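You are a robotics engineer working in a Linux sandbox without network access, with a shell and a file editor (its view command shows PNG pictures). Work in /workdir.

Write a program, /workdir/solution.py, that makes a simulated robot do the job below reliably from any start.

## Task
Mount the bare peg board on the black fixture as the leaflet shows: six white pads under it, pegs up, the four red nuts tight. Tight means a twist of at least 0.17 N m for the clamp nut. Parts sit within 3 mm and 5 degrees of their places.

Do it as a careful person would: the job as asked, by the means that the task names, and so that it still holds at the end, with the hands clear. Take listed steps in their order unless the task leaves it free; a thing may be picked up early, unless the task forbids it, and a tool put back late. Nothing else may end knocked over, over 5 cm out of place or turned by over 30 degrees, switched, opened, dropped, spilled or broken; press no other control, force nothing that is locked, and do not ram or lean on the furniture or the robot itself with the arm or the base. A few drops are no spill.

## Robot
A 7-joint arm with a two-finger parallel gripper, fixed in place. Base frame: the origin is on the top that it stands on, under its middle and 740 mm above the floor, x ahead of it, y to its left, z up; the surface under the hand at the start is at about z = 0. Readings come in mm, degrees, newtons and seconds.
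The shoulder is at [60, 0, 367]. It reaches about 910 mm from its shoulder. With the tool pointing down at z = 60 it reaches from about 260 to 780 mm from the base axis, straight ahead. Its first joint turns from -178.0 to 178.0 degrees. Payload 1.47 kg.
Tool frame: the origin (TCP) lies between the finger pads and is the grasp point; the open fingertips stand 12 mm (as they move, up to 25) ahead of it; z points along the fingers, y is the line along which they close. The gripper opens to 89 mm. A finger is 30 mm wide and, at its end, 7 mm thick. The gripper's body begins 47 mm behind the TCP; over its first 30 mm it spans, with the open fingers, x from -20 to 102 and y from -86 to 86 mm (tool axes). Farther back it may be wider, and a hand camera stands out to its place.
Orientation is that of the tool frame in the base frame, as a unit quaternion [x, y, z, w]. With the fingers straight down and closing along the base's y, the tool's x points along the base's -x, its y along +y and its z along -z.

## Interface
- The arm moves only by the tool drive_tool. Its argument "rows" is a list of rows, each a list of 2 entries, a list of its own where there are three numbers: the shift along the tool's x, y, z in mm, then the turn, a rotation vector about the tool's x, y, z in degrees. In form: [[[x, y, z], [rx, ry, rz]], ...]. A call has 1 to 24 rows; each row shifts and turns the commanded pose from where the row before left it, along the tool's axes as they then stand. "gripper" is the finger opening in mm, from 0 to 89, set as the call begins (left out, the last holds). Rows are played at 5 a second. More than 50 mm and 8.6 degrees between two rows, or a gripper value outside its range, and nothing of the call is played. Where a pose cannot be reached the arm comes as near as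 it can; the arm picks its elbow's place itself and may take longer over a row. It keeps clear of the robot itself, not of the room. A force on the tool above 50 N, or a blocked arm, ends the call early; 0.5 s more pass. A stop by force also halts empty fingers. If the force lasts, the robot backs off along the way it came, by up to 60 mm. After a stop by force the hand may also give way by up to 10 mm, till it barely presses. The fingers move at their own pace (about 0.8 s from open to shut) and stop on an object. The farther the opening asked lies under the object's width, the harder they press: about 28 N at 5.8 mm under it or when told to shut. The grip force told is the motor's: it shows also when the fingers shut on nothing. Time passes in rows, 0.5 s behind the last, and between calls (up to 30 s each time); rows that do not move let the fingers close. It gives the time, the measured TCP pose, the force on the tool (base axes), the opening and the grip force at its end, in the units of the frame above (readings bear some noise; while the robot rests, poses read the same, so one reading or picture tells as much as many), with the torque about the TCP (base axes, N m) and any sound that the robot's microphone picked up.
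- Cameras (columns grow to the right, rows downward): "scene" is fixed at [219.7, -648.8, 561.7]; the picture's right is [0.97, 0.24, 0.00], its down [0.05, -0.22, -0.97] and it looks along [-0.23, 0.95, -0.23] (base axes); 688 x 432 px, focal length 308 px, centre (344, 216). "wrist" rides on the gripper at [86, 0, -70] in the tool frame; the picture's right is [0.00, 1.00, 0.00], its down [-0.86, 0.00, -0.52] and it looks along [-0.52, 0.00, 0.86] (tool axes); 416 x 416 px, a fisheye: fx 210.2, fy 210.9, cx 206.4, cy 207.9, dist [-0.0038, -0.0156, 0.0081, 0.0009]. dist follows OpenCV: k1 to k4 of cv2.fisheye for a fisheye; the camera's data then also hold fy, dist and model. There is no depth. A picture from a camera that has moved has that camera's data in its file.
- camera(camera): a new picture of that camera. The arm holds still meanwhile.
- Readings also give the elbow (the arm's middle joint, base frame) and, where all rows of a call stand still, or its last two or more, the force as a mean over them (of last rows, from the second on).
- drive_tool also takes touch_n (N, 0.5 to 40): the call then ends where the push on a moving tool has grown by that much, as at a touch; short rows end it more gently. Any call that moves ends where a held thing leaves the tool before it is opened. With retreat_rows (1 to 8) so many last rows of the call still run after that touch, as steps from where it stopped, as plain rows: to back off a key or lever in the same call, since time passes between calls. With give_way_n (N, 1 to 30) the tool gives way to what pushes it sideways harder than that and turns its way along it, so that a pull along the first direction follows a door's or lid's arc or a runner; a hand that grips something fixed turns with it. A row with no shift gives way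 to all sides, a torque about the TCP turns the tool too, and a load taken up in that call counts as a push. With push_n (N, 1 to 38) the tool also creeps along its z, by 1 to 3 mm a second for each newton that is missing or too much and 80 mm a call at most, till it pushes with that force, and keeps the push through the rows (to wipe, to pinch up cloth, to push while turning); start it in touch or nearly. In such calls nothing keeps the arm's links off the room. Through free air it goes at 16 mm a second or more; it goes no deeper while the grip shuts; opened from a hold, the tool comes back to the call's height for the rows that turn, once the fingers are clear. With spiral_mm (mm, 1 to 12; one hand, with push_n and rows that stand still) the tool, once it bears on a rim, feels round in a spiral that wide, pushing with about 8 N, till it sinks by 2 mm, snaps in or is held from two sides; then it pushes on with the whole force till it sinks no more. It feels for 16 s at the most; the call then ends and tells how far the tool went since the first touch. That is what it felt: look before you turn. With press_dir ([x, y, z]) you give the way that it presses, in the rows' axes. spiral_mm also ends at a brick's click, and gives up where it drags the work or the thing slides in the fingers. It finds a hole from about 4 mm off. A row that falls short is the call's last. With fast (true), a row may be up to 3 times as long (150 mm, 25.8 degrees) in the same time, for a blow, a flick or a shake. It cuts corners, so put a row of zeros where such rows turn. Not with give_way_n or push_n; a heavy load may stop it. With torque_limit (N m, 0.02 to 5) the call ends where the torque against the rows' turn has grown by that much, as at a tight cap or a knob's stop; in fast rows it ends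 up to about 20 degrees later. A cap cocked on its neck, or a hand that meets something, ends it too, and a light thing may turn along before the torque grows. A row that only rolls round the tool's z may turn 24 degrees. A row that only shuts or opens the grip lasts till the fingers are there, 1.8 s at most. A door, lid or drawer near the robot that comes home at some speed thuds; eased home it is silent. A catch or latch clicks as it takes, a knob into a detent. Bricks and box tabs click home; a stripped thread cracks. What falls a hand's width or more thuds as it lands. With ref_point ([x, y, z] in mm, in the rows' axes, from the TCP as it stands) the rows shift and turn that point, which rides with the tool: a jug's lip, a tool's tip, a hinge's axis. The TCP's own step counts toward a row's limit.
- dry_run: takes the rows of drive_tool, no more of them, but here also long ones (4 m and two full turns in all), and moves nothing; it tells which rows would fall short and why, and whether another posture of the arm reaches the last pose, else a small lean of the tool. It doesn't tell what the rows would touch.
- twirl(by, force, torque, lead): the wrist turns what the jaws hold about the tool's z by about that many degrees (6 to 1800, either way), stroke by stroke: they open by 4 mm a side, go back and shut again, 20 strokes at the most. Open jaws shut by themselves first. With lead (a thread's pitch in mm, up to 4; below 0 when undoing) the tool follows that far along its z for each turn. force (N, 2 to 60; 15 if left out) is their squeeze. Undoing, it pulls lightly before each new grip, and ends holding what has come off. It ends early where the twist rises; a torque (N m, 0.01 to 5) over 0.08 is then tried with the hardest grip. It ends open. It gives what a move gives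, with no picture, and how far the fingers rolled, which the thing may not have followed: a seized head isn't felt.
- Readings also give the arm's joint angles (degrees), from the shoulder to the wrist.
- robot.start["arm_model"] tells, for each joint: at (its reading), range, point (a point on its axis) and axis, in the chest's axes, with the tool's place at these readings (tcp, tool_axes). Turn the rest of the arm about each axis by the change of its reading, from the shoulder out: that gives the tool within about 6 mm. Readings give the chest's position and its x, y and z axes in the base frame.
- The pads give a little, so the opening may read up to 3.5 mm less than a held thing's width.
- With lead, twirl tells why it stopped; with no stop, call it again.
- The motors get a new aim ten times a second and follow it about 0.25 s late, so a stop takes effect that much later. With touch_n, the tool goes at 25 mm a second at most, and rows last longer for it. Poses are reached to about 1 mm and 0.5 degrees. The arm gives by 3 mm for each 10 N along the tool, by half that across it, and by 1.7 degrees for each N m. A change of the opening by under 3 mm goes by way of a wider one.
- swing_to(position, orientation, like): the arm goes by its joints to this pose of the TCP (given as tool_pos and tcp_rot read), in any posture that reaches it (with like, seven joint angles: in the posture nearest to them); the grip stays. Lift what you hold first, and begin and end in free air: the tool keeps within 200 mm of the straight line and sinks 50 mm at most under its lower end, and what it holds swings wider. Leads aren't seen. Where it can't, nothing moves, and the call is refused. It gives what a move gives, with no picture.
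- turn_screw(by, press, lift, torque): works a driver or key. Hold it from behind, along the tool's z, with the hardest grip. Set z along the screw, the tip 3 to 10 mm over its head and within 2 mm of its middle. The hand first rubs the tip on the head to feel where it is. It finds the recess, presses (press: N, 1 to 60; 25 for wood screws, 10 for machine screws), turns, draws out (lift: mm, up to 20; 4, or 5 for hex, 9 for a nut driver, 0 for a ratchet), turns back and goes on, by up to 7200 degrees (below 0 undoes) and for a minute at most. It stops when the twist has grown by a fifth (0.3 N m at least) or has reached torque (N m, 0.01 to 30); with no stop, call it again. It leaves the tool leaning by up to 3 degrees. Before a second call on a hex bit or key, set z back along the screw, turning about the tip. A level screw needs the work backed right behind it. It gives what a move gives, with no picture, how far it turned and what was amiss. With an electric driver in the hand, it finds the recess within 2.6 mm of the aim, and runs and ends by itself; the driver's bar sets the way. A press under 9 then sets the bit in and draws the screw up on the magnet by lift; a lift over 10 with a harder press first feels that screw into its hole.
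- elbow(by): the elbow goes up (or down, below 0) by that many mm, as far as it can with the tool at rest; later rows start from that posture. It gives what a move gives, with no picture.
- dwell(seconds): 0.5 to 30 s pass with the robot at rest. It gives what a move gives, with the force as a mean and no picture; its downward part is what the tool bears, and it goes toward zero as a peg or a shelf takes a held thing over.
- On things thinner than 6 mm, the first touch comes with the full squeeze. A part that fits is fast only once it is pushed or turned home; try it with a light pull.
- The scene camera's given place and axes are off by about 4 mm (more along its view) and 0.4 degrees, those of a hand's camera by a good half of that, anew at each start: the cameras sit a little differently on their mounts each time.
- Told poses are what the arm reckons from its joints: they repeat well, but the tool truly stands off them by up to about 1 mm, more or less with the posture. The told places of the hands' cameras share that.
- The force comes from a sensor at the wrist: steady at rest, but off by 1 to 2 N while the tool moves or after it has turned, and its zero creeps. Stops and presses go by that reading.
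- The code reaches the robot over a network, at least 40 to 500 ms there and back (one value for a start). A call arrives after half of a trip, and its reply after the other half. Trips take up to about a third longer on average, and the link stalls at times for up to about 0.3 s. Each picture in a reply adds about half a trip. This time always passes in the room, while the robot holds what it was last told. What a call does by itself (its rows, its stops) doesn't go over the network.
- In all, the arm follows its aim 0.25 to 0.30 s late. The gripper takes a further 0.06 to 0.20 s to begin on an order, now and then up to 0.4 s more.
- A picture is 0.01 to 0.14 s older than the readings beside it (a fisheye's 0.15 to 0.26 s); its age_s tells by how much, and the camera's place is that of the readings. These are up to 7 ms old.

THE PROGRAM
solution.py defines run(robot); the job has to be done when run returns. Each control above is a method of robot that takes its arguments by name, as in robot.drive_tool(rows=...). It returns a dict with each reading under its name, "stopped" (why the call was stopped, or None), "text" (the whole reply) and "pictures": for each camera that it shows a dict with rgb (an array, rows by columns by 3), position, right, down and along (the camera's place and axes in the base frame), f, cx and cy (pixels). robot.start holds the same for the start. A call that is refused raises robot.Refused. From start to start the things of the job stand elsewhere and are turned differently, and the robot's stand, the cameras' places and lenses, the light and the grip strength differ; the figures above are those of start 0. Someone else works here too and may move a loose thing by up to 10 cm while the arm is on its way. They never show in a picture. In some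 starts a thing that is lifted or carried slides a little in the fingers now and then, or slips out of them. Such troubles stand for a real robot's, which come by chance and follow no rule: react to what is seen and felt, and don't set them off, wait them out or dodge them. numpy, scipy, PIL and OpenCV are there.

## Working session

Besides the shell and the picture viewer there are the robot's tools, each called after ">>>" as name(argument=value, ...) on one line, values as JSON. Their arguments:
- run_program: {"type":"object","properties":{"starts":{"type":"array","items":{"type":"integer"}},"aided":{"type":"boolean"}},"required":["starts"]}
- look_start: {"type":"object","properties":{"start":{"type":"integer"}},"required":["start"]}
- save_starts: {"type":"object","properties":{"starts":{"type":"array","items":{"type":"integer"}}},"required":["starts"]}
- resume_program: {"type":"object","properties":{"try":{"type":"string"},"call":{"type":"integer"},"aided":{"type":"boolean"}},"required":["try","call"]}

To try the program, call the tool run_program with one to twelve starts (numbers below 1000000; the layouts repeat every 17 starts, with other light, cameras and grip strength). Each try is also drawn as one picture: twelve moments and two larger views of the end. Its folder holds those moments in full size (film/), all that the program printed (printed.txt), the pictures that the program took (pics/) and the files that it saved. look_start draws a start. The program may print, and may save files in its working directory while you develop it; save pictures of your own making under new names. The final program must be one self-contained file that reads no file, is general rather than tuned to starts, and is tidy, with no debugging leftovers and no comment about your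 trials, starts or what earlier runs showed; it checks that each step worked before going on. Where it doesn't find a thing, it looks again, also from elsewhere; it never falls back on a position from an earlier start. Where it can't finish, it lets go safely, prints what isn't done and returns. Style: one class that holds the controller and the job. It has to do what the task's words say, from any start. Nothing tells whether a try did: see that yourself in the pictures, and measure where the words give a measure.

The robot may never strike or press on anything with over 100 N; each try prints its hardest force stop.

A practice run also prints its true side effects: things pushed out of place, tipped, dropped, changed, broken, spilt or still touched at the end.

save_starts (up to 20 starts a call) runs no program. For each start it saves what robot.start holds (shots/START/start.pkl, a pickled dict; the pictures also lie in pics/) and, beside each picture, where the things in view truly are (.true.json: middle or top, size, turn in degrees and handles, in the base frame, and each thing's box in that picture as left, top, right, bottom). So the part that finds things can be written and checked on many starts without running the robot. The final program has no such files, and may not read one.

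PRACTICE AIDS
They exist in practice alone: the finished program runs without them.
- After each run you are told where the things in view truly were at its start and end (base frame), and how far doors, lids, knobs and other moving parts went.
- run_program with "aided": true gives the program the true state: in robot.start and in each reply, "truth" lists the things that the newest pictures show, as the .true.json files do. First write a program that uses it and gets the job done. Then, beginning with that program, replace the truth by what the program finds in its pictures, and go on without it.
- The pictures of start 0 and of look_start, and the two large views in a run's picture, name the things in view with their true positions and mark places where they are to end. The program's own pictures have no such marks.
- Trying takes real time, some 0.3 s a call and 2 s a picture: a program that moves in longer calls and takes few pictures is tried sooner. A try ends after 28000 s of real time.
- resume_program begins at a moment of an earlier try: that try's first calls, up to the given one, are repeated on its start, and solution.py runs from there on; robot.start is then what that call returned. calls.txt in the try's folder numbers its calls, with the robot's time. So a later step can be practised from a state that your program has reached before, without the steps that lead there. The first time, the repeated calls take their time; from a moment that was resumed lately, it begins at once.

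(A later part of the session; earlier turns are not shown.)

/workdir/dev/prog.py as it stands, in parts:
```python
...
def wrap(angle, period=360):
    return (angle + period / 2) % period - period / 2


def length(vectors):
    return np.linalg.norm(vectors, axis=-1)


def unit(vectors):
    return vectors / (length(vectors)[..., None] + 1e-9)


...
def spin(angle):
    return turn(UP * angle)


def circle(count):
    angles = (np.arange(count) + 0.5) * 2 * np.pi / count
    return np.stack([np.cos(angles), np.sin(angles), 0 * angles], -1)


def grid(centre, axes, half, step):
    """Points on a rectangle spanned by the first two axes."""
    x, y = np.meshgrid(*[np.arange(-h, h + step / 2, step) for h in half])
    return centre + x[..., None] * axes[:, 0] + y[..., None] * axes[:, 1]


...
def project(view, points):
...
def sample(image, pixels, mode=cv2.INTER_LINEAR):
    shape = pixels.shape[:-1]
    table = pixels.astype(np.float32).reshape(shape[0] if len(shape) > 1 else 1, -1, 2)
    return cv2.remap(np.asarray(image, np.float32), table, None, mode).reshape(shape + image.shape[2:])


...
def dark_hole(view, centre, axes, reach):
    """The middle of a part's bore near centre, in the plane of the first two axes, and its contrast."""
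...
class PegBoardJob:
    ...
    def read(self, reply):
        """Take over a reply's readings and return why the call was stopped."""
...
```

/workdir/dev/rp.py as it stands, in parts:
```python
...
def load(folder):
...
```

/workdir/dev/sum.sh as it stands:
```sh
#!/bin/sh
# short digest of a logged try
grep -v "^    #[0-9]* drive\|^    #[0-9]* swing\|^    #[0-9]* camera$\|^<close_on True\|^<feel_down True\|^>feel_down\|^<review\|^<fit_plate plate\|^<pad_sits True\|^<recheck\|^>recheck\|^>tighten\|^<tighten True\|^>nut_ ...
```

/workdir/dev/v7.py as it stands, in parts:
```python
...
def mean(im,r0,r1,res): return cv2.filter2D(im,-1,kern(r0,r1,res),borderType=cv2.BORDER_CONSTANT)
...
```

View /workdir/dev/a.png

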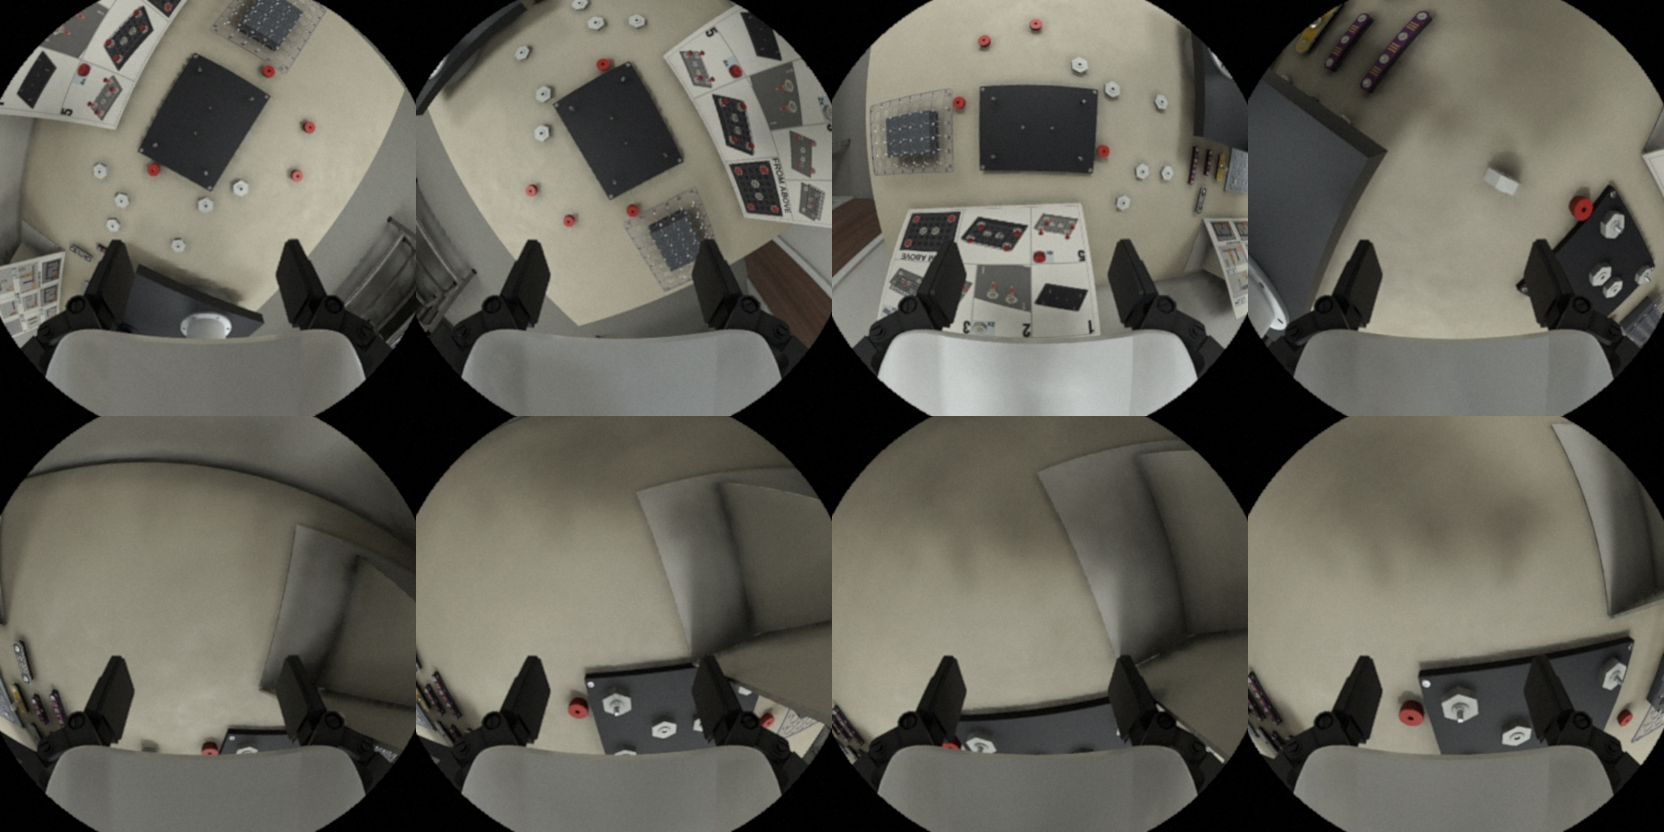

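```bash
cd /workdir && cat > dev/c3.py <<'E'
exec(open('dev/rp.py').read())
rows=[]
fs=['020_start17','020_start13','020_start21','020_start22','020_start25','020_start26','018_start10','018_start16','018_start7','017_start3','016_start6','013_start14']
for f in fs:
    j,L,cams,V=load('runs/'+f)
    pts=grid(j.plate.centre*[1,1,0],spin(j.plate.yaw+(180 if (j.board.centre-j.plate.centre)@spin(j.plate.yaw)[:,0]<0 else 0)),(640,640),4)
    acc=[]
    for k in cams[:3]:
        v=V(k)
        if v.eye[2]<400: continue
        px=project(v,pts); ok=(sample(v.valid,px)>0.9)
        acc.append((ok,sample(v.rgb,px),sample(v.pale,px),sample(v.table,px)))
    img=np.zeros(pts.shape,np.float32); pal=np.zeros(pts.shape[:2]); tab=np.zeros(pts.shape[:2])
    for ok,rgb,p,t in acc: img[ok]=rgb[ok]; pal[ok]=p[ok]; tab=np.maximum(tab,t*ok)
    rows.append(np.vstack([img[::-1],np.dstack([np.clip(pal*1500+128,0,255)[::-1]]*3),np.dstack([tab[::-1]*255]*3)]))
cv2.imwrite('dev/a.png',np.uint8(np.hstack(rows[:6]))[...,::-1]); cv2.imwrite('dev/b.png',np.uint8(np.hstack(rows[6:]))[...,::-1])
E
python3 dev/c3.py
```

```text
Traceback (most recent call last):
  File "/workdir/dev/c3.py", line 5, in <module>
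    j,L,cams,V=load('runs/'+f)
               ~~~~^^^^^^^^^^^
  File "<string>", line 7, in load
FileNotFoundError: [Errno 2] No such file or directory: 'runs/013_start14/log.pkl'
```

View /workdir/dev/a.png

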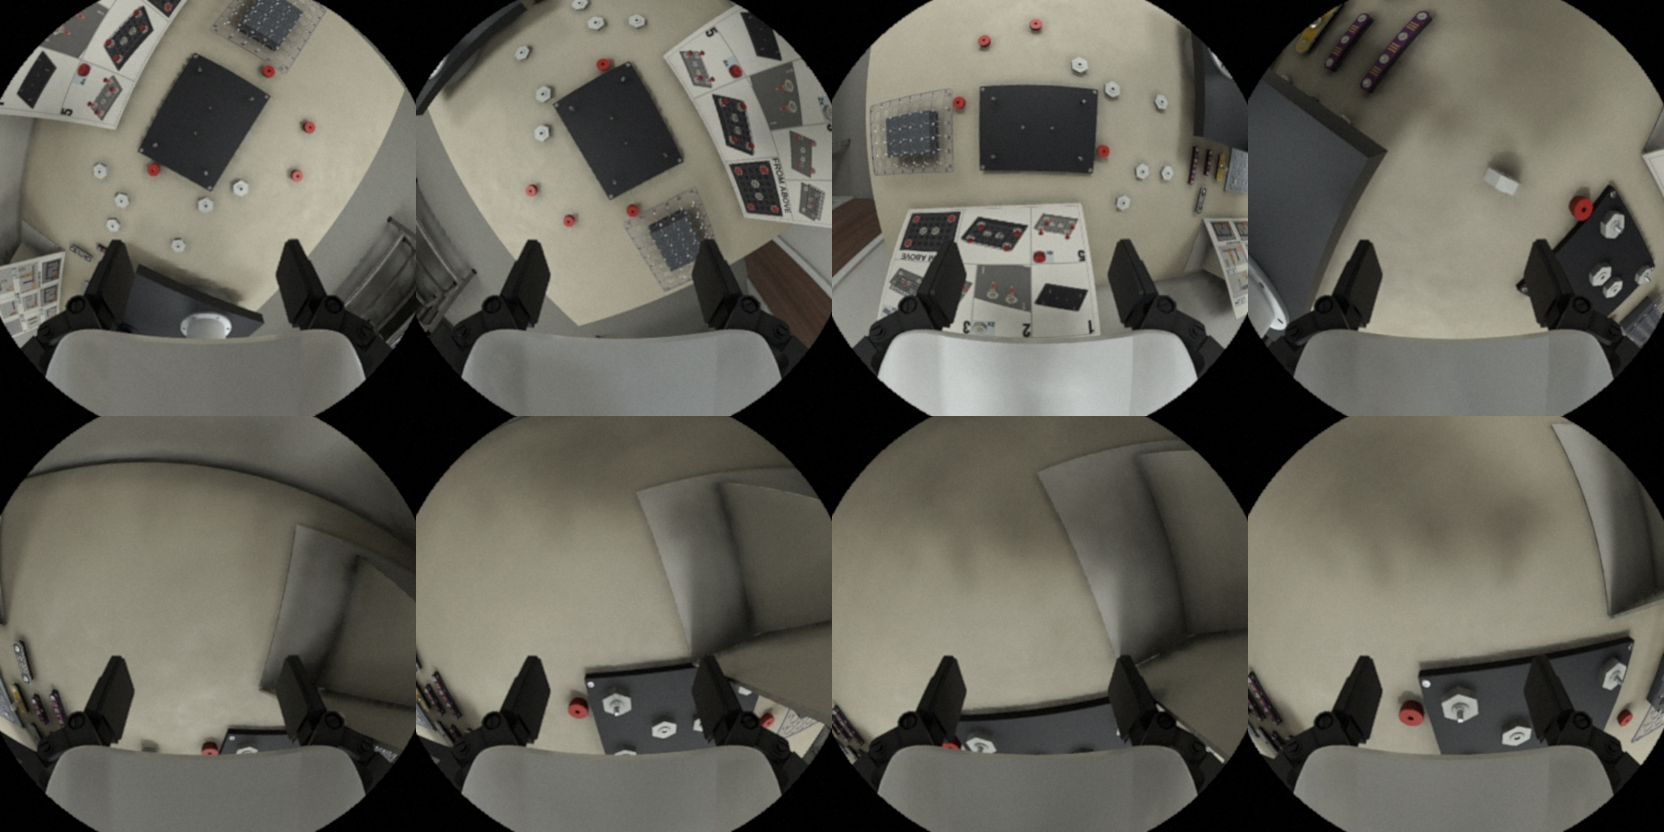

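```bash
cd /workdir && ls runs/*/log.pkl | tr '\n' ' '; sed -i "s/'013_start14'/'015_start1'/" dev/c3.py && python3 dev/c3.py
```

```text
runs/014_start15/log.pkl runs/015_start1/log.pkl runs/015_start15/log.pkl runs/016_start2/log.pkl runs/016_start6/log.pkl runs/017_start2/log.pkl runs/017_start3/log.pkl runs/018_start10/log.pkl runs/018_start13/log.pkl runs/018_start16/log.pkl runs/018_start2/log.pkl runs/018_start7/log.pkl runs/020_start13/log.pkl runs/020_start17/log.pkl runs/020_start21/log.pkl runs/020_start22/log.pkl runs/020_start25/log.pkl runs/020_start26/log.pkl 
```

View /workdir/dev/a.png

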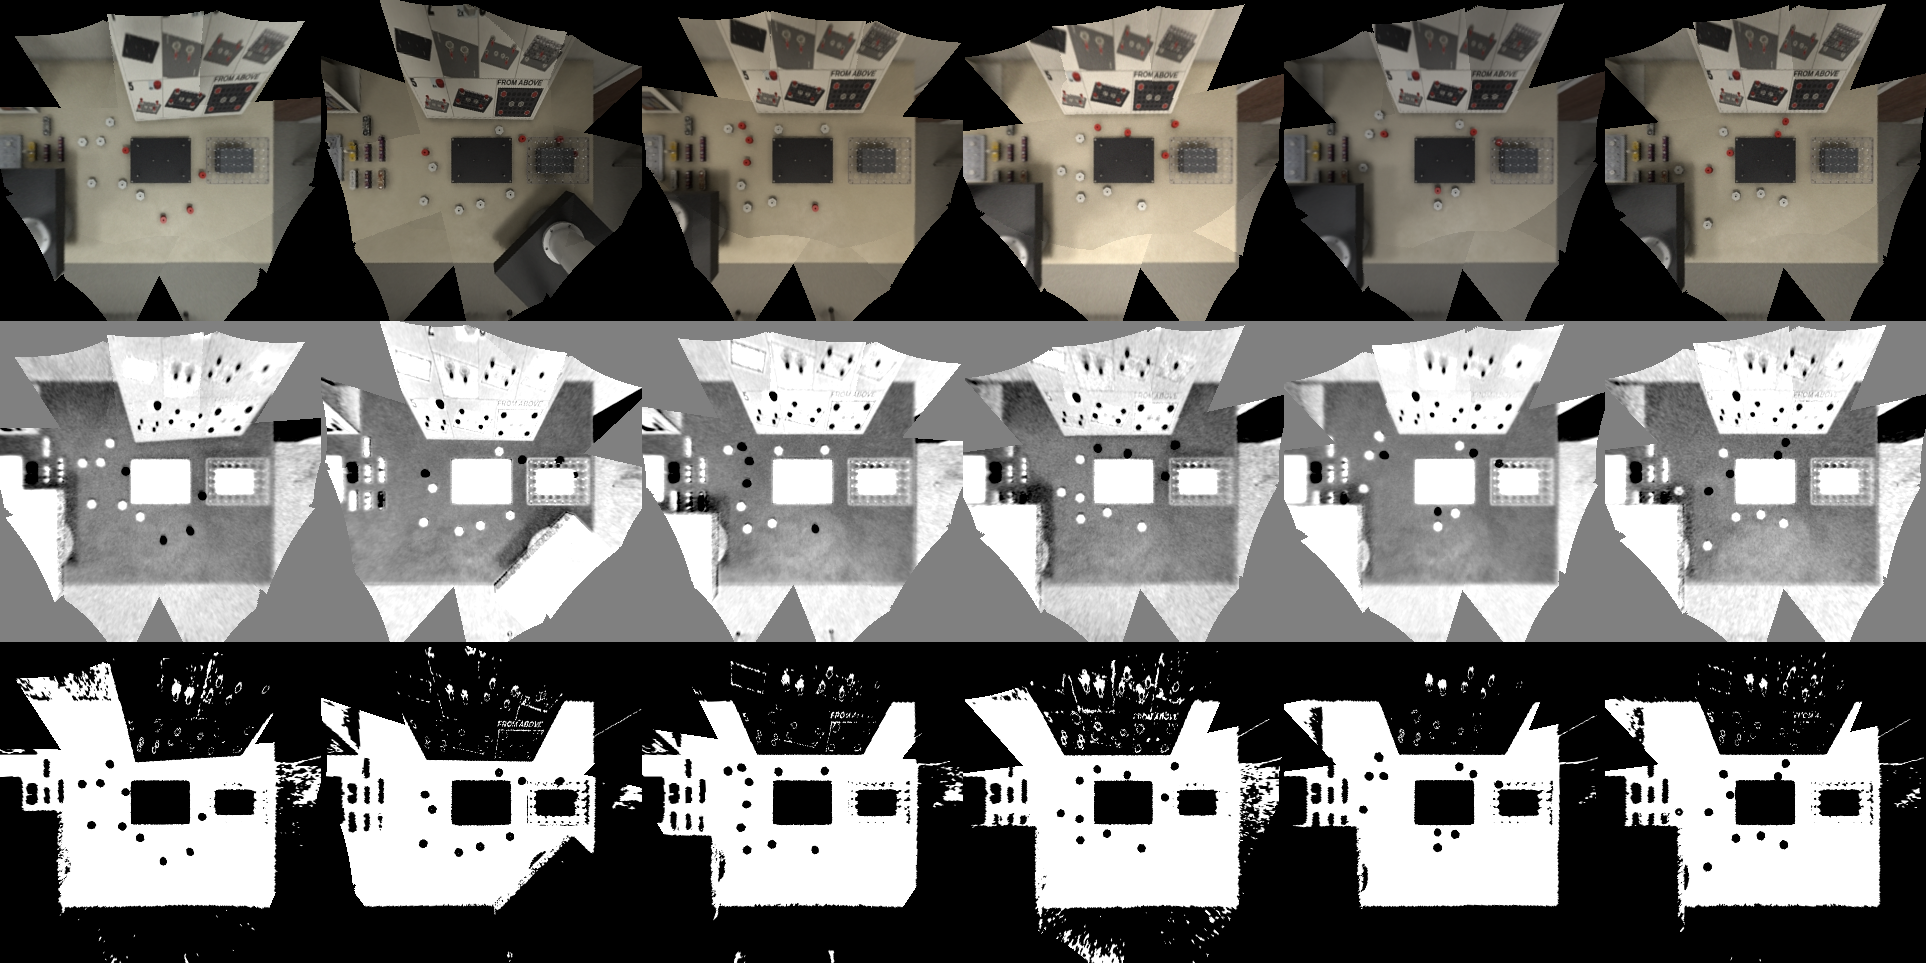

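View /workdir/dev/b.png

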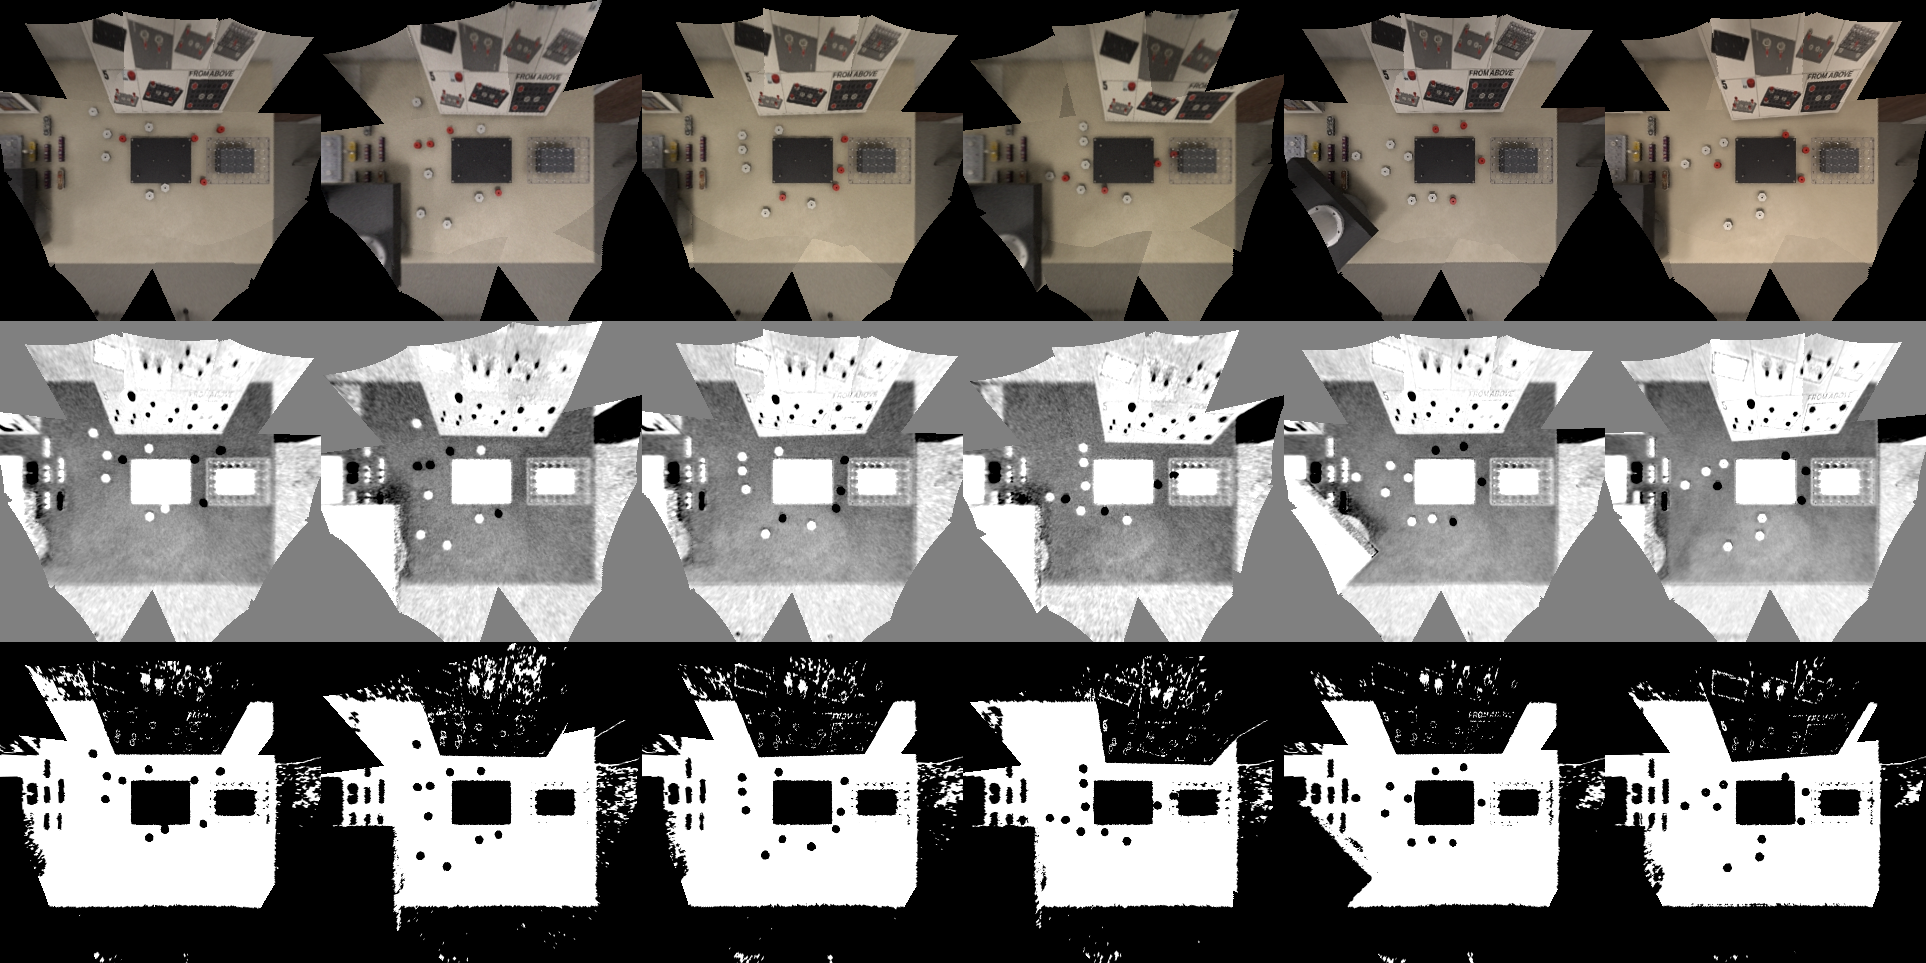

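```bash
cd /workdir && cat > dev/b3.py <<'E'
exec(open('dev/rp.py').read())
def boss(view,centre):
    toward=circle(36); toward=toward[toward@unit((view.eye-centre)*[1,1,0])>0.5]
    radii=np.arange(5.5,14,0.5)
    prof=np.log(sample(view.grey,project(view,centre+toward[:,None]*radii[:,None]),cv2.INTER_CUBIC)+8).mean(0)
    return ((prof[:-8]+prof[8:])/2-prof[4:-4]).max()
R=[]
for f in sorted(glob.glob('runs/*/log.pkl')):
    f=os.path.dirname(f)
    try: j,L,cams,V=load(f)
    except Exception as x: print(f,x); continue
    for k in cams[:80]:
        T=[t for t in L[k][2].get('truth',[]) if 'pad' in t['name'] and t['centre'][2]<9 and (t['tilt']<2 or t['tilt']>170)]
        eye=np.array(L[k][2]['pictures']['wrist']['position'])
        T=[t for t in T if length(eye-t['centre'])<205]
        if not T: continue
        v=V(k)
        for t in T:
            c=np.array(t['centre'],float); c[2]=15.2
            if sample(v.valid,project(v,c+circle(8)*12)).min()<0.9: continue
            h,con=dark_hole(v,c,np.eye(3),4)
            if con<0.25: continue
            d=v.eye-h
            R.append((boss(v,h),length(d[:2])/d[2],length(d),t['tilt'],f[5:],k))
pickle.dump(R,open('dev/b3.pkl','wb'))
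for r in sorted(R)[:45]: print(np.round(r[0],3),np.round(r[1],2),round(r[2]),*r[3:])
print(len(R))
E
python3 dev/b3.py; sh dev/sum.sh runs/020_start22 200 | head -70
```

```text
0.003 0.67 148 180 015_start1 185
0.004 1.05 142 180 015_start1 173
0.006 0.67 148 180 015_start1 181
0.018 0.01 188 0 020_start17 143
0.045 0.39 169 0 016_start2 150
0.047 0.52 198 0 018_start7 22
0.049 0.44 149 0 016_start2 179
0.05 0.17 128 0 020_start25 49
0.053 0.01 187 0 020_start13 136
0.056 0.69 162 0 018_start16 85
0.058 0.24 152 0 017_start3 132
0.066 0.01 185 0 016_start2 132
0.07 0.46 164 0 020_start17 164
0.07 0.65 159 0 018_start7 133
0.074 0.94 177 0 014_start15 132
0.074 0.77 171 0 016_start2 172
0.076 0.4 174 0 020_start13 30
0.077 0.4 157 0 016_start2 74
0.082 0.03 192 0 018_start16 115
0.083 0.48 177 0 020_start21 30
0.084 0.0 175 0 017_start3 182
0.084 0.24 135 0 020_start17 93
0.084 0.31 191 0 020_start25 142
0.085 0.43 158 0 018_start2 160
0.085 0.96 179 0 015_start15 112
0.087 0.96 156 0 020_start17 130
0.088 0.01 185 0 018_start10 145
0.089 0.67 153 0 020_start21 100
0.091 0.37 135 0 018_start10 82
0.092 0.37 125 0 017_start3 65
0.092 0.67 152 0 020_start21 82
0.094 0.41 157 0 018_start2 74
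0.102 0.69 156 0 020_start13 152
0.103 0.7 145 0 014_start15 206
0.104 0.72 144 0 017_start3 49
0.104 0.5 190 0 018_start10 34
0.104 0.84 178 0 016_start2 179
0.105 0.77 167 0 018_start7 82
0.106 0.0 190 0 020_start26 137
0.107 0.69 164 0 016_start2 119
0.109 0.6 184 0 016_start2 143
0.109 0.65 153 0 015_start15 112
0.109 0.52 177 0 016_start2 150
0.112 0.63 161 0 018_start7 124
0.112 0.43 187 0 015_start15 22
221
>unwind
<locate_board True board [686. 289.  47.] [-0.   0.2  0.1] 0.80
>thread_on pad (28, 0)
<look view p(168,246) p(240,375) n(426,397) n(308,418) p(243,142) p(347,168) n(571,308) p(241,226) p(481,112)
>close_on pad@[481.3 111.5   0. ] [481.3 111.5  26.7   3.6   0.    0. ] 45.0
<held_slide 0.0 
>thread_on pad (-28, 0)
<look view p(168,246) n(426,397) p(243,142) p(347,168) n(571,308) p(241,226) p(241,375) n(309,418)
>close_on pad@[240.6 375.4   0. ] [240.6 375.4  26.7  47.1   0.    0. ] 45.0
<held_slide 0.2 
<look view p(168,246) n(426,397) p(243,142) p(347,168) n(571,308) p(241,226) n(309,418)
>thread_on pad (84, 56)
<look view p(168,246) n(426,397) p(243,142) n(571,308) n(309,418) p(347,168) p(240,226)
>close_on pad@[240.4 225.6   0. ] [240.4 225.6  26.7  23.5   0.    0. ] 45.0
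<held_slide -0.5 
>thread_on pad (-84, -56)
<look view n(426,397) n(571,308) n(309,418) p(243,143) p(347,168) p(168,247)
>close_on pad@[243.3 143.    0. ] [243.3 143.   26.7  62.    0.    0. ] 45.0
<held_slide 0.3 
>thread_on pad (-84, 56)
<look view n(426,397) n(571,308) n(309,418) p(168,247) p(347,168)
>close_on pad@[347.2 168.4   0. ] [347.2 168.4  26.7  98.3   0.    0. ] 45.0
<held_slide -0.2 
>thread_on pad (84, -56)
<look view n(426,397) n(571,308) n(309,418) p(168,247)
>close_on pad@[167.7 247.    0. ] [167.7 247.   26.7  39.7   0.    0. ] 45.0
<held_slide -0.2 
<look view n(426,397) n(571,308) n(309,418)
<locate_board True board [685.9 289.   47. ] [0.  0.1 0.2] 0.78
>grip_board board [410.8 289.3  26. ] [0. 0. 0.] 0.00
<locate_board True board [685.6 289.1  47.3] [0.1 0.5 0.2] 0.69
<grip_board True 
>set_board board [410.8 289.3  26. ] [0. 0. 0.] 0.00
<locate_board True board [411.3 287.8  62.3] [ 0.3  0.1 -0.3] 0.81
<locate_board True board [409.8 289.9  48.9] [0.3 0.1 0.3] 0.84
<locate_board True board [410.  289.5  25.4] [-0.1  0.2 -0. ] 0.97
<board_sits True 
>thread_on nut (84, 56)
<look view n(426,397) n(309,418) n(610,430) n(572,308)
>close_on nut@[572.  308.3   0. ] [572.  308.3  30.4  30.    0.    0. ] 37.4
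<held_slide -0.8 
    #199 twirl 0  t=384.5 p=[493.2, 345.7, 54.5] w=35.1 g=0.0 F=[1.5, 2.5, 2.0]   1130.0 
    #201 twirl 0  t=463.4 p=[494.0, 346.1, 57.9] w=35.1 g=0.1 F=[-1.8, -2.9, -1.6]  the twist at the wrist rose to the torque asked for 999.0 
<nut_is_down True 
>thread_on nut (-84, -56)
<look view n(426,397) n(309,418) n(611,430)
>close_on nut@[610.7 430.5   0. ] [610.7 430.5  30.4  30.    0.    0. ] 37.4
<held_slide -0.7 
    #225 twirl 0  t=563.6 p=[325.8, 233.9, 61.0] w=35.1 g=0.0 F=[1.4, 1.6, 1.0]   1140.0 
    #227 twirl 0  t=641.0 p=[326.2, 234.4, 59.5] w=35.1 g=0.1 F=[-1.8, -1.9, -0.9]  the twist at the wrist rose to the torque asked for 1045.0 
<nut_is_down True 
>thread_on nut (-84, 56)
<look view n(426,398) n(309,418)
>close_on nut@[308.8 418.    0. ] [308.8 418.   30.4  45.    0.    0. ] 37.4
<held_slide 0.2 
    #251 twirl 0  t=742.2 p=[326.2, 345.7, 62.1] w=37.4 g=0.1 F=[1.0, 1.5, 0.6]   1140.0 
    #253 twirl 0  t=802.9 p=[326.3, 345.8, 59.3] w=37.1 g=0.0 F=[0.4, 0.3, 0.0]   900.0 
    #255 twirl 0  t=827.7 p=[326.0, 345.7, 58.9] w=35.1 g=0.0 F=[-1.9, -2.1, -0.6]  the twist at the wrist rose to the torque asked for 148.0 
<nut_is_down True 
>thread_on nut (84, -56)
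<look view n(426,398)
>close_on nut@[426.4 397.5   0. ] [426.4 397.5  30.4  90.    0.    0. ] 37.4
<held_slide 0.5 
    #280 twirl 0  t=930.6 p=[493.5, 233.7, 60.1] w=35.1 g=0.0 F=[1.6, 2.4, 1.8]   1140.0 
    #282 twirl 0  t=991.2 p=[493.9, 233.7, 59.0] w=35.1 g=0.1 F=[0.2, 0.4, 0.0]   900.0 
    #284 twirl 0  t=1016.4 p=[494.4, 233.4, 59.3] w=35.1 g=0.1 F=[-2.0, -2.4, -1.1]  the twist at the wrist rose to the torque asked for 148.0 
<nut_is_down True 
<locate_board True board [409.9 290.3  25.6] [ 0.   0.1 -0. ] 0.87
<board_sits True 
The board is mounted and its four nuts are tight.
```

```bash
cd /workdir && cat > dev/y1.py <<'E'
exec(open('dev/rp.py').read())
for f in sys.argv[1:]:
    L=pickle.load(open(f'runs/{f}/log.pkl','rb'))
    print(f); last=None
    for k,e in enumerate(L):
        if e[0]=='camera':
            T=sorted([(tuple(np.round(np.array(t['centre'][:2])/14).astype(int).tolist()),t['yaw']) for t in e[2].get('truth',[]) if 'pad' in t['name'] and t['centre'][2]>17 and t['centre'][2]<21])
            s=' '.join(f'{c}:{wrap(y,60):.0f}' for c,y in T)
            if s!=last and T: print(k,s)
            last=s
E
python3 dev/y1.py 020_start22 020_start21 020_start25 020_start26 018_start10 018_start16 018_start7 017_start3
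```

```text
020_start22
65 (31, 21):0
81 (27, 21):1 (31, 21):0
102 (27, 21):1 (31, 21):0 (35, 25):0
118 (23, 17):0 (27, 21):1 (31, 21):0 (35, 25):0
135 (23, 17):0 (23, 25):0 (27, 21):1 (31, 21):0 (35, 25):0
152 (23, 17):0 (23, 25):0 (27, 21):1 (31, 21):0 (35, 17):1 (35, 25):0
181 (23, 17):0 (23, 25):0 (27, 21):1 (31, 21):0 (35, 17):1 (35, 25):1
212 (23, 17):-1 (23, 25):1 (27, 21):1 (31, 21):-2 (35, 17):-5 (35, 25):2
020_start21
62 (17, -27):-30
78 (17, -31):-30 (17, -27):-30
100 (13, -23):-30 (17, -31):-30 (17, -27):-30
118 (13, -23):-30 (17, -31):-30 (17, -27):-30 (21, -35):-30
148 (13, -35):-30 (13, -23):-30 (17, -31):-30 (17, -27):-30 (21, -35):-30
178 (13, -35):-30 (13, -23):-30 (17, -31):-30 (17, -27):-30 (21, -35):-30 (21, -23):-30
207 (13, -35):-30 (13, -23):-30 (17, -31):-30 (17, -27):-30 (21, -35):29 (21, -23):-30
020_start25
65 (31, 21):0
95 (27, 21):-1 (31, 21):0
116 (27, 21):-1 (31, 21):0 (35, 25):0
133 (23, 17):0 (27, 21):-1 (31, 21):0 (35, 25):0
175 (23, 17):0 (23, 25):0 (27, 21):-1 (31, 21):0 (35, 25):0
191 (23, 17):0 (23, 25):0 (27, 21):-1 (31, 21):0 (35, 17):-1 (35, 25):0
220 (23, 17):0 (23, 25):0 (27, 21):-1 (31, 21):0 (35, 17):-1 (35, 25):1
020_start26
65 (31, 21):0
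81 (27, 21):-1 (31, 21):0
102 (27, 21):-1 (31, 21):0 (35, 25):0
119 (23, 17):0 (27, 21):-1 (31, 21):0 (35, 25):0
154 (23, 17):0 (23, 25):0 (27, 21):-1 (31, 21):0 (35, 25):0
240 (23, 17):0 (23, 25):0 (27, 21):-1 (31, 21):0 (35, 17):0 (35, 25):0
272 (23, 17):0 (23, 25):-1 (27, 21):-1 (31, 21):0 (35, 17):0 (35, 25):0
018_start10
62 (38, 17):0
78 (38, 17):0 (42, 17):0
98 (34, 13):0 (38, 17):0 (42, 17):0
115 (34, 13):0 (38, 17):0 (42, 17):0 (46, 21):0
132 (34, 13):0 (38, 17):0 (42, 17):0 (46, 13):0 (46, 21):0
162 (34, 13):0 (34, 21):0 (38, 17):0 (42, 17):0 (46, 13):0 (46, 21):0
018_start16
65 (31, 21):0
81 (27, 21):0 (31, 21):0
102 (27, 21):0 (31, 21):0 (35, 25):1
136 (23, 17):0 (27, 21):0 (31, 21):0 (35, 25):1
180 (23, 17):0 (23, 25):1 (27, 21):0 (31, 21):0 (35, 25):1
216 (23, 17):0 (23, 25):1 (27, 21):0 (31, 21):0 (35, 17):0 (35, 25):1
245 (23, 17):0 (23, 25):0 (27, 21):0 (31, 21):0 (35, 17):0 (35, 25):0
018_start7
62 (42, 17):0
78 (38, 17):0 (42, 17):0
99 (38, 17):0 (42, 17):0 (46, 21):0
116 (34, 13):0 (38, 17):0 (42, 17):0 (46, 21):0
133 (34, 13):0 (34, 21):0 (38, 17):0 (42, 17):0 (46, 21):0
151 (34, 13):0 (34, 21):0 (38, 17):0 (42, 17):0 (46, 13):0 (46, 21):0
017_start3
65 (31, 21):0
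81 (27, 21):0 (31, 21):0
102 (27, 21):0 (31, 21):0 (35, 25):0
124 (23, 17):0 (27, 21):0 (31, 21):0 (35, 25):0
169 (23, 17):0 (23, 25):0 (27, 21):0 (31, 21):0 (35, 25):0
199 (23, 17):0 (23, 25):0 (27, 21):0 (31, 21):0 (35, 17):0 (35, 25):0
```

```bash
cd /workdir && sed -n '/>grip_board/,/#230 /p' runs/020_start22/printed.txt | cut -c1-330; python3 - <<'E'
import pickle
L=pickle.load(open('/workdir/runs/020_start22/log.pkl','rb'))
for k in (181,212): print(k,[(t['name'][:6],t['centre'],t['yaw'],t.get('tilt')) for t in L[k][2]['truth']])
print(L[199][2]['text']); print(L[201][2]['text'])
E
```

```text
>grip_board board [410.8 289.3  26. ] [0. 0. 0.] 0.00
    #158 drive 6 {'gripper': 44} t=238.0 p=[599.4, 289.4, 102.6] w=44.1 g=0.0 F=[-0.1, 0.8, 0.8] j=[56, 42, -26, 114, 11, 8, 29]   
    #160 camera
<locate_board True board [685.6 289.1  47.3] [0.1 0.5 0.2] 0.69
    #161 drive 4  t=240.6 p=[599.7, 289.3, 79.4] w=44.1 g=0.1 F=[-0.3, 0.4, 0.5] j=[55, 45, -24, 112, 11, 6, 29]   
    #162 drive 24 {'touch_n': 1} t=244.7 p=[599.5, 289.6, 68.8] w=44.1 g=0.0 F=[0.4, 0.1, 0.8] j=[54, 46, -24, 112, 12, 5, 29] stopped in row 17: the force on the tool changed by as much as was asked; the commanded po  
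    #163 drive 5 {'gripper': 0} t=246.7 p=[599.1, 289.2, 69.4] w=37.8 g=27.7 F=[0.8, 0.5, 2.8] j=[54, 46, -24, 112, 12, 5, 29]   
<grip_board True 
>set_board board [410.8 289.3  26. ] [0. 0. 0.] 0.00
    #164 drive 9  t=249.2 p=[599.0, 289.0, 82.8] w=37.8 g=27.8 F=[0.0, 0.4, -0.4] j=[56, 45, -25, 113, 11, 6, 30]   
    #165 drive 24  t=254.6 p=[324.7, 288.7, 84.2] w=37.8 g=27.2 F=[0.3, 0.0, -0.2] j=[114, 31, -47, 154, 24, -5, 49]   
    #167 camera
<locate_board True board [411.3 287.8  62.3] [ 0.3  0.1 -0.3] 0.81
<fit_plate plate [409.9 289.2  12. ] 0.09 mount [ 1.7 -1.3  0.6] [-1. -2. -1.] 
    #168 drive 2  t=256.8 p=[323.2, 289.7, 84.7] w=37.8 g=26.8 F=[0.4, 0.0, -0.4] j=[113, 30, -46, 154, 24, -5, 49]   
    #169 drive 11 {'touch_n': 3} t=259.6 p=[323.1, 290.3, 70.5] w=37.8 g=27.4 F=[-0.1, 0.3, -0.3] j=[108, 33, -41, 154, 24, -8, 50]   
    #171 camera
<locate_board True board [409.8 289.9  48.9] [0.3 0.1 0.3] 0.84
<fit_plate plate [410.  289.3  12. ] 0.08 mount [ 1.7 -1.3  0.6] [-1. -2. -1.] 
    #172 drive 2  t=261.8 p=[323.1, 290.2, 70.5] w=37.8 g=27.7 F=[-0.1, 0.5, -0.2] j=[108, 33, -41, 154, 24, -8, 50]   
    #173 drive 11 {'touch_n': 3} t=264.7 p=[323.2, 289.7, 56.5] w=37.8 g=27.7 F=[-0.4, -0.3, -1.0] j=[104, 35, -37, 153, 23, -10, 51]   
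    #174 drive 20 {'touch_n': 3} t=268.1 p=[322.9, 290.3, 48.5] w=37.8 g=27.6 F=[0.1, -0.4, 1.4] j=[102, 36, -35, 152, 23, -11, 51] stopped in row 14: the force on the tool changed by as much as was asked; the commanded po  
    #175 drive 24 {'touch_n': 2} t=269.4 p=[323.0, 290.1, 48.5] w=37.8 g=27.6 F=[0.4, 0.3, 0.0] j=[102, 36, -35, 152, 23, -11, 51] stopped in row 3: the force on the tool changed by as much as was asked; the commanded pos  
    #176 drive 5 {'gripper': 44} t=271.4 p=[322.9, 290.2, 48.5] w=44.1 g=0.1 F=[0.1, 0.5, 0.0] j=[102, 36, -35, 152, 23, -11, 51]   
    #177 drive 7  t=273.7 p=[323.2, 289.7, 78.3] w=44.1 g=0.1 F=[-0.2, 0.3, -0.3] j=[111, 32, -44, 154, 25, -6, 49]   
>recheck_board
    #179 drive 8 {'gripper': 89} t=276.1 p=[353.8, 243.2, 133.0] w=88.5 g=0.0 F=[0.2, 0.0, -0.8] j=[61, 4, -20, 156, 6, 10, -4]   
    #181 camera
<locate_board True board [410.  289.5  25.4] [-0.1  0.2 -0. ] 0.97
<recheck_board view 
<fit_plate plate [410.6 288.5  12. ] -0.04 mount [ 1.7 -1.3  0.6] [-1. -2. -1.] 
<board_sits True 
>thread_on nut (84, 56)
>pick nut
    #183 drive 7 {'gripper': 37.4} t=280.8 p=[571.3, 307.7, 74.9] w=37.4 g=0.0 F=[0.2, -0.4, -1.0] j=[45, 46, -16, 95, 18, 41, -10]   
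    #185 camera
<look view n(426,397) n(309,418) n(610,430) n(572,308)
    #187 drive 2 {'gripper': 37.4} t=283.4 p=[572.1, 308.0, 75.2] w=37.4 g=0.0 F=[0.5, -0.4, -0.8] j=[45, 46, -16, 95, 18, 41, -10]   
>close_on nut@[572.  308.3   0. ] [572.  308.3  30.4  30.    0.    0. ] 37.4
    #188 drive 16 {'touch_n': 5} t=287.3 p=[571.8, 308.6, 30.7] w=37.4 g=0.1 F=[-0.1, -0.1, 0.2] j=[44, 52, -14, 93, 19, 37, -10]   
    #189 drive 5 {'gripper': 0} t=289.7 p=[571.8, 308.6, 30.8] w=25.0 g=27.3 F=[-0.3, 0.1, 0.1] j=[44, 52, -14, 93, 19, 37, -10]   
<close_on True 
    #191 drive 11  t=292.7 p=[495.2, 345.1, 79.5] w=25.0 g=27.5 F=[0.3, 0.9, 0.5] j=[44, 38, -6, 108, 6, 34, -46]   
    #193 camera
<held_slide -0.8 
    #194 drive 2  t=294.9 p=[495.3, 345.2, 75.4] w=25.0 g=27.9 F=[0.7, 0.9, 0.1] j=[44, 39, -6, 107, 6, 34, -46]   
>feel_down nut [494.8 345.4  62.5  80.    0.    0. ]
    #195 drive 15 {'touch_n': 6} t=297.2 p=[495.6, 345.4, 69.5] w=25.0 g=27.6 F=[-0.5, -0.7, 0.7] j=[44, 40, -6, 107, 6, 33, -46] stopped in row 8: the force on the tool changed by as much as was asked; the commanded pos  
    #196 drive 3 {'push_n': 8, 'spiral_mm': 4} t=315.0 p=[493.8, 344.5, 62.3] w=23.0 g=27.9 F=[0.5, -4.5, 14.2] j=[43, 40, -4, 109, 5, 30, -45]   
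<feel_down True 
>tighten
    #197 drive 5 {'gripper': 33.4} t=317.5 p=[493.8, 344.4, 62.3] w=33.1 g=0.1 F=[-0.2, -0.3, -0.4] j=[42, 40, -4, 109, 5, 30, -45]   
    #198 drive 3 {'touch_n': 3} t=318.7 p=[488.8, 346.1, 56.0] w=33.5 g=0.7 F=[0.7, 0.4, 1.0] j=[43, 40, -4, 109, 5, 30, -45] stopped in row 3: the force on the tool changed by as much as was asked; the commanded pos  
    #199 twirl 0 {'by': 1200, 'force': 15, 'torque': 0.25, 'lead': 1.0} t=384.5 p=[493.2, 345.7, 54.5] w=35.1 g=0.0 F=[1.5, 2.5, 2.0] j=[86, 63, -56, 102, 65, 54, 176]  1130.0 
    #200 drive 5 {'touch_n': 3} t=386.1 p=[493.8, 345.5, 60.9] w=35.1 g=0.0 F=[0.2, -0.1, -0.4] j=[86, 62, -56, 102, 64, 55, 176]   
    #201 twirl 0 {'by': 1200, 'force': 15, 'torque': 0.25, 'lead': 1.0} t=463.4 p=[494.0, 346.1, 57.9] w=35.1 g=0.1 F=[-1.8, -2.9, -1.6] j=[54, 42, -16, 107, 19, 33, 82] the twist at the wrist rose to the torque asked for 999.0 
<tighten True 
    #202 drive 5 {'gripper': 37.4} t=465.1 p=[493.9, 346.1, 57.9] w=37.4 g=0.0 F=[-1.8, -2.8, -1.7] j=[54, 42, -16, 107, 19, 33, 82]   
    #203 drive 4  t=466.5 p=[493.5, 345.7, 92.9] w=37.4 g=0.0 F=[-1.9, -2.9, -1.6] j=[55, 38, -17, 108, 18, 37, 83]   
>nut_is_down
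    #204 drive 5 {'gripper': 0} t=468.6 p=[493.6, 345.9, 93.0] w=0.0 g=20.4 F=[-1.8, -2.9, -1.7] j=[55, 38, -17, 108, 18, 37, 83]   
    #205 drive 3  t=469.8 p=[494.0, 346.5, 75.4] w=0.0 g=20.4 F=[-2.1, -3.0, -1.5] j=[54, 40, -16, 107, 18, 35, 83]   
    #206 drive 18 {'touch_n': 2} t=473.2 p=[494.2, 346.1, 67.3] w=0.0 g=19.8 F=[0.1, 0.0, 0.5] j=[54, 41, -16, 107, 19, 34, 82] stopped in row 13: the force on the tool changed by as much as was asked; the commanded po  
    #207 drive 5 {'gripper': 89} t=475.6 p=[494.0, 346.3, 67.3] w=88.9 g=0.1 F=[0.5, 0.5, 0.0] j=[54, 41, -16, 107, 19, 34, 82]   
    #208 drive 4  t=477.1 p=[494.0, 346.0, 102.3] w=88.9 g=0.0 F=[0.6, 0.7, -0.4] j=[55, 36, -18, 108, 17, 38, 84]   
<nut_is_down True 
>thread_on nut (-84, -56)
>pick nut
    #210 drive 14 {'gripper': 37.4} t=481.3 p=[609.5, 429.6, 75.4] w=37.4 g=0.0 F=[-0.1, 0.0, -0.6] j=[38, 66, 1, 55, -1, 58, 9]   
    #212 camera
<look view n(426,397) n(309,418) n(611,430)
    #214 drive 2 {'gripper': 37.4} t=483.9 p=[611.3, 430.5, 75.8] w=37.4 g=0.1 F=[0.0, -0.2, -0.6] j=[38, 67, 1, 54, -1, 59, 8]   
>close_on nut@[610.7 430.5   0. ] [610.7 430.5  30.4  30.    0.    0. ] 37.4
    #215 drive 17 {'touch_n': 5} t=487.9 p=[610.9, 430.7, 30.8] w=37.4 g=0.1 F=[0.2, 0.1, 0.3] j=[38, 73, 1, 51, -1, 56, 9]   
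    #216 drive 5 {'gripper': 0} t=490.0 p=[610.9, 430.7, 30.8] w=23.0 g=27.7 F=[0.3, 0.3, 0.2] j=[38, 73, 1, 51, -1, 56, 9]   
<close_on True 
    #218 drive 19  t=494.6 p=[327.0, 233.5, 78.7] w=23.0 g=27.6 F=[0.5, 1.2, 0.3] j=[25, 14, 13, 152, -12, 14, -31]   
    #220 camera
<held_slide -0.7 
    #221 drive 2  t=496.8 p=[327.1, 233.5, 74.2] w=23.0 g=27.6 F=[0.9, 0.9, 0.2] j=[26, 15, 12, 152, -12, 13, -30]   
>feel_down nut [326.9 233.5  62.6  80.    0.    0. ]
    #222 drive 14 {'touch_n': 6} t=499.2 p=[326.5, 234.1, 62.9] w=23.0 g=28.1 F=[-0.7, 0.4, 0.8] j=[28, 18, 10, 152, -15, 11, -28] stopped in row 9: the force on the tool changed by as much as was asked; the commanded pos  
<feel_down True 
>tighten
    #223 drive 5 {'gripper': 33.4} t=501.1 p=[326.8, 233.4, 63.2] w=33.1 g=0.1 F=[0.1, 0.2, 0.0] j=[28, 18, 10, 152, -15, 11, -28]   
    #224 drive 2 {'touch_n': 3} t=502.1 p=[326.8, 233.4, 64.6] w=33.1 g=0.0 F=[-0.3, -0.3, 0.2] j=[28, 17, 10, 152, -14, 12, -28]   
    #225 twirl 0 {'by': 1200, 'force': 15, 'torque': 0.25, 'lead': 1.0} t=563.6 p=[325.8, 233.9, 61.0] w=35.1 g=0.0 F=[1.4, 1.6, 1.0] j=[82, 22, -31, 149, 44, 16, 170]  1140.0 
    #226 drive 2 {'touch_n': 3} t=564.6 p=[325.8, 233.6, 62.1] w=35.1 g=0.0 F=[-0.4, 0.0, 0.1] j=[82, 22, -32, 149, 43, 16, 170]   
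    #227 twirl 0 {'by': 1200, 'force': 15, 'torque': 0.25, 'lead': 1.0} t=641.0 p=[326.2, 234.4, 59.5] w=35.1 g=0.1 F=[-1.8, -1.9, -0.9] j=[62, 19, -16, 150, 21, 13, 100] the twist at the wrist rose to the torque asked for 1045.0 
<tighten True 
    #228 drive 5 {'gripper': 37.4} t=642.6 p=[326.2, 234.4, 59.4] w=37.1 g=0.1 F=[-1.6, -1.9, -1.0] j=[62, 19, -16, 150, 21, 12, 100]   
    #229 drive 4  t=644.1 p=[326.1, 235.2, 95.0] w=37.1 g=0.1 F=[-1.7, -2.1, -1.2] j=[68, 12, -24, 152, 12, 19, 106]   
>nut_is_down
    #230 drive 5 {'gripper': 0} t=646.3 p=[326.2, 235.2, 95.0] w=0.0 g=20.7 F=[-1.7, -2.0, -1.0] j=[68, 12, -24, 152, 12, 19, 106]   
181 [('spacer', [326.0, 346.0, 19.0], 60.0, 0), ('spacer', [326.0, 234.0, 19.0], 0.0, 0), ('spacer', [494.0, 234.0, 19.0], 121.0, 0), ('spacer', [382.0, 290.0, 19.0], 61.0, 0), ('spacer', [438.0, 290.0, 19.0], 0.0, 0), ('spacer', [494.0, 346.0, 19.0], -119.0, 0), ('bare p', [409.0, 290.0, 26.0], 0.0, 0), ('clamp ', [308.0, 419.0, 8.0], -129.0, 0), ('clamp ', [610.0, 431.0, 8.0], 11.0, 0), ('clamp ', [425.0, 398.0, 8.0], -29.0, 0), ('clamp ', [571.0, 309.0, 8.0], -24.0, 0), ('fixtur', [386.0, 571.0, 133.0], 0.0, 0), ('brown ', [20.0, 215.0, 13.0], 0.0, 0), ('four-s', [20.0, 335.0, 12.0], 0.0, 0), ('three-', [-35.0, 215.0, 12.0], 0.0, 0), ('three-', [-35.0, 320.0, 12.0], 0.0, 0)]
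212 [('spacer', [326.0, 346.0, 19.0], 61.0, 0), ('spacer', [326.0, 234.0, 19.0], -1.0, 0), ('spacer', [494.0, 234.0, 19.0], 115.0, 0), ('spacer', [382.0, 290.0, 19.0], 61.0, 0), ('spacer', [438.0, 290.0, 19.0], -2.0, 0), ('spacer', [494.0, 346.0, 19.0], -118.0, 0), ('bare p', [409.0, 291.0, 26.0], 0.0, 0), ('clamp ', [308.0, 419.0, 8.0], -129.0, 0), ('clamp ', [610.0, 431.0, 8.0], 11.0, 0), ('clamp ', [425.0, 398.0, 8.0], -29.0, 0), ('clamp ', [494.0, 346.0, 34.0], 11.0, 0), ('fixtur', [386.0, 571.0, 133.0], 0.0, 0)]
time: 384.5
tool_pos: [493.2, 345.7, 54.5]
tcp_rot: [-0.043, 0.999, 0.0, -0.001]
ft_force: [1.5, 2.5, 2.0]
mean force: [1.51, 2.6, 2.04]
moment: [-0.39, 0.21, 0.01]
width: 35.1
grip_force: 0.0
joint angles: [86.1, 62.7, -55.8, 102.1, 65.0, 54.3, 175.9]
elbow: [122.1, 269.9, 474.9]
chest position: [-0.1, 0.1, 367.2]
chest axes: [[1.0, 0.0, 0.0], [0.0, 1.0, 0.0], [0.0, 0.0, 1.0]]
fingers rolled: 1130.0
strokes: 8
time: 463.4
tool_pos: [494.0, 346.1, 57.9]
tcp_rot: [0.882, -0.472, 0.0, -0.003]
ft_force: [-1.8, -2.9, -1.6]
mean force: [-1.82, -2.66, -1.76]
moment: [0.46, -0.28, -0.02]
width: 35.1
grip_force: 0.1
joint angles: [53.6, 42.3, -15.5, 106.7, 19.2, 33.2, 82.1]
elbow: [211.1, 180.0, 549.9]
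chest position: [-0.1, 0.1, 367.2]
chest axes: [[1.0, 0.0, 0.0], [0.0, 1.0, 0.0], [0.0, 0.0, 1.0]]
fingers rolled: 999.0
strokes: 8
stopped: the twist at the wrist rose to the torque asked for
```

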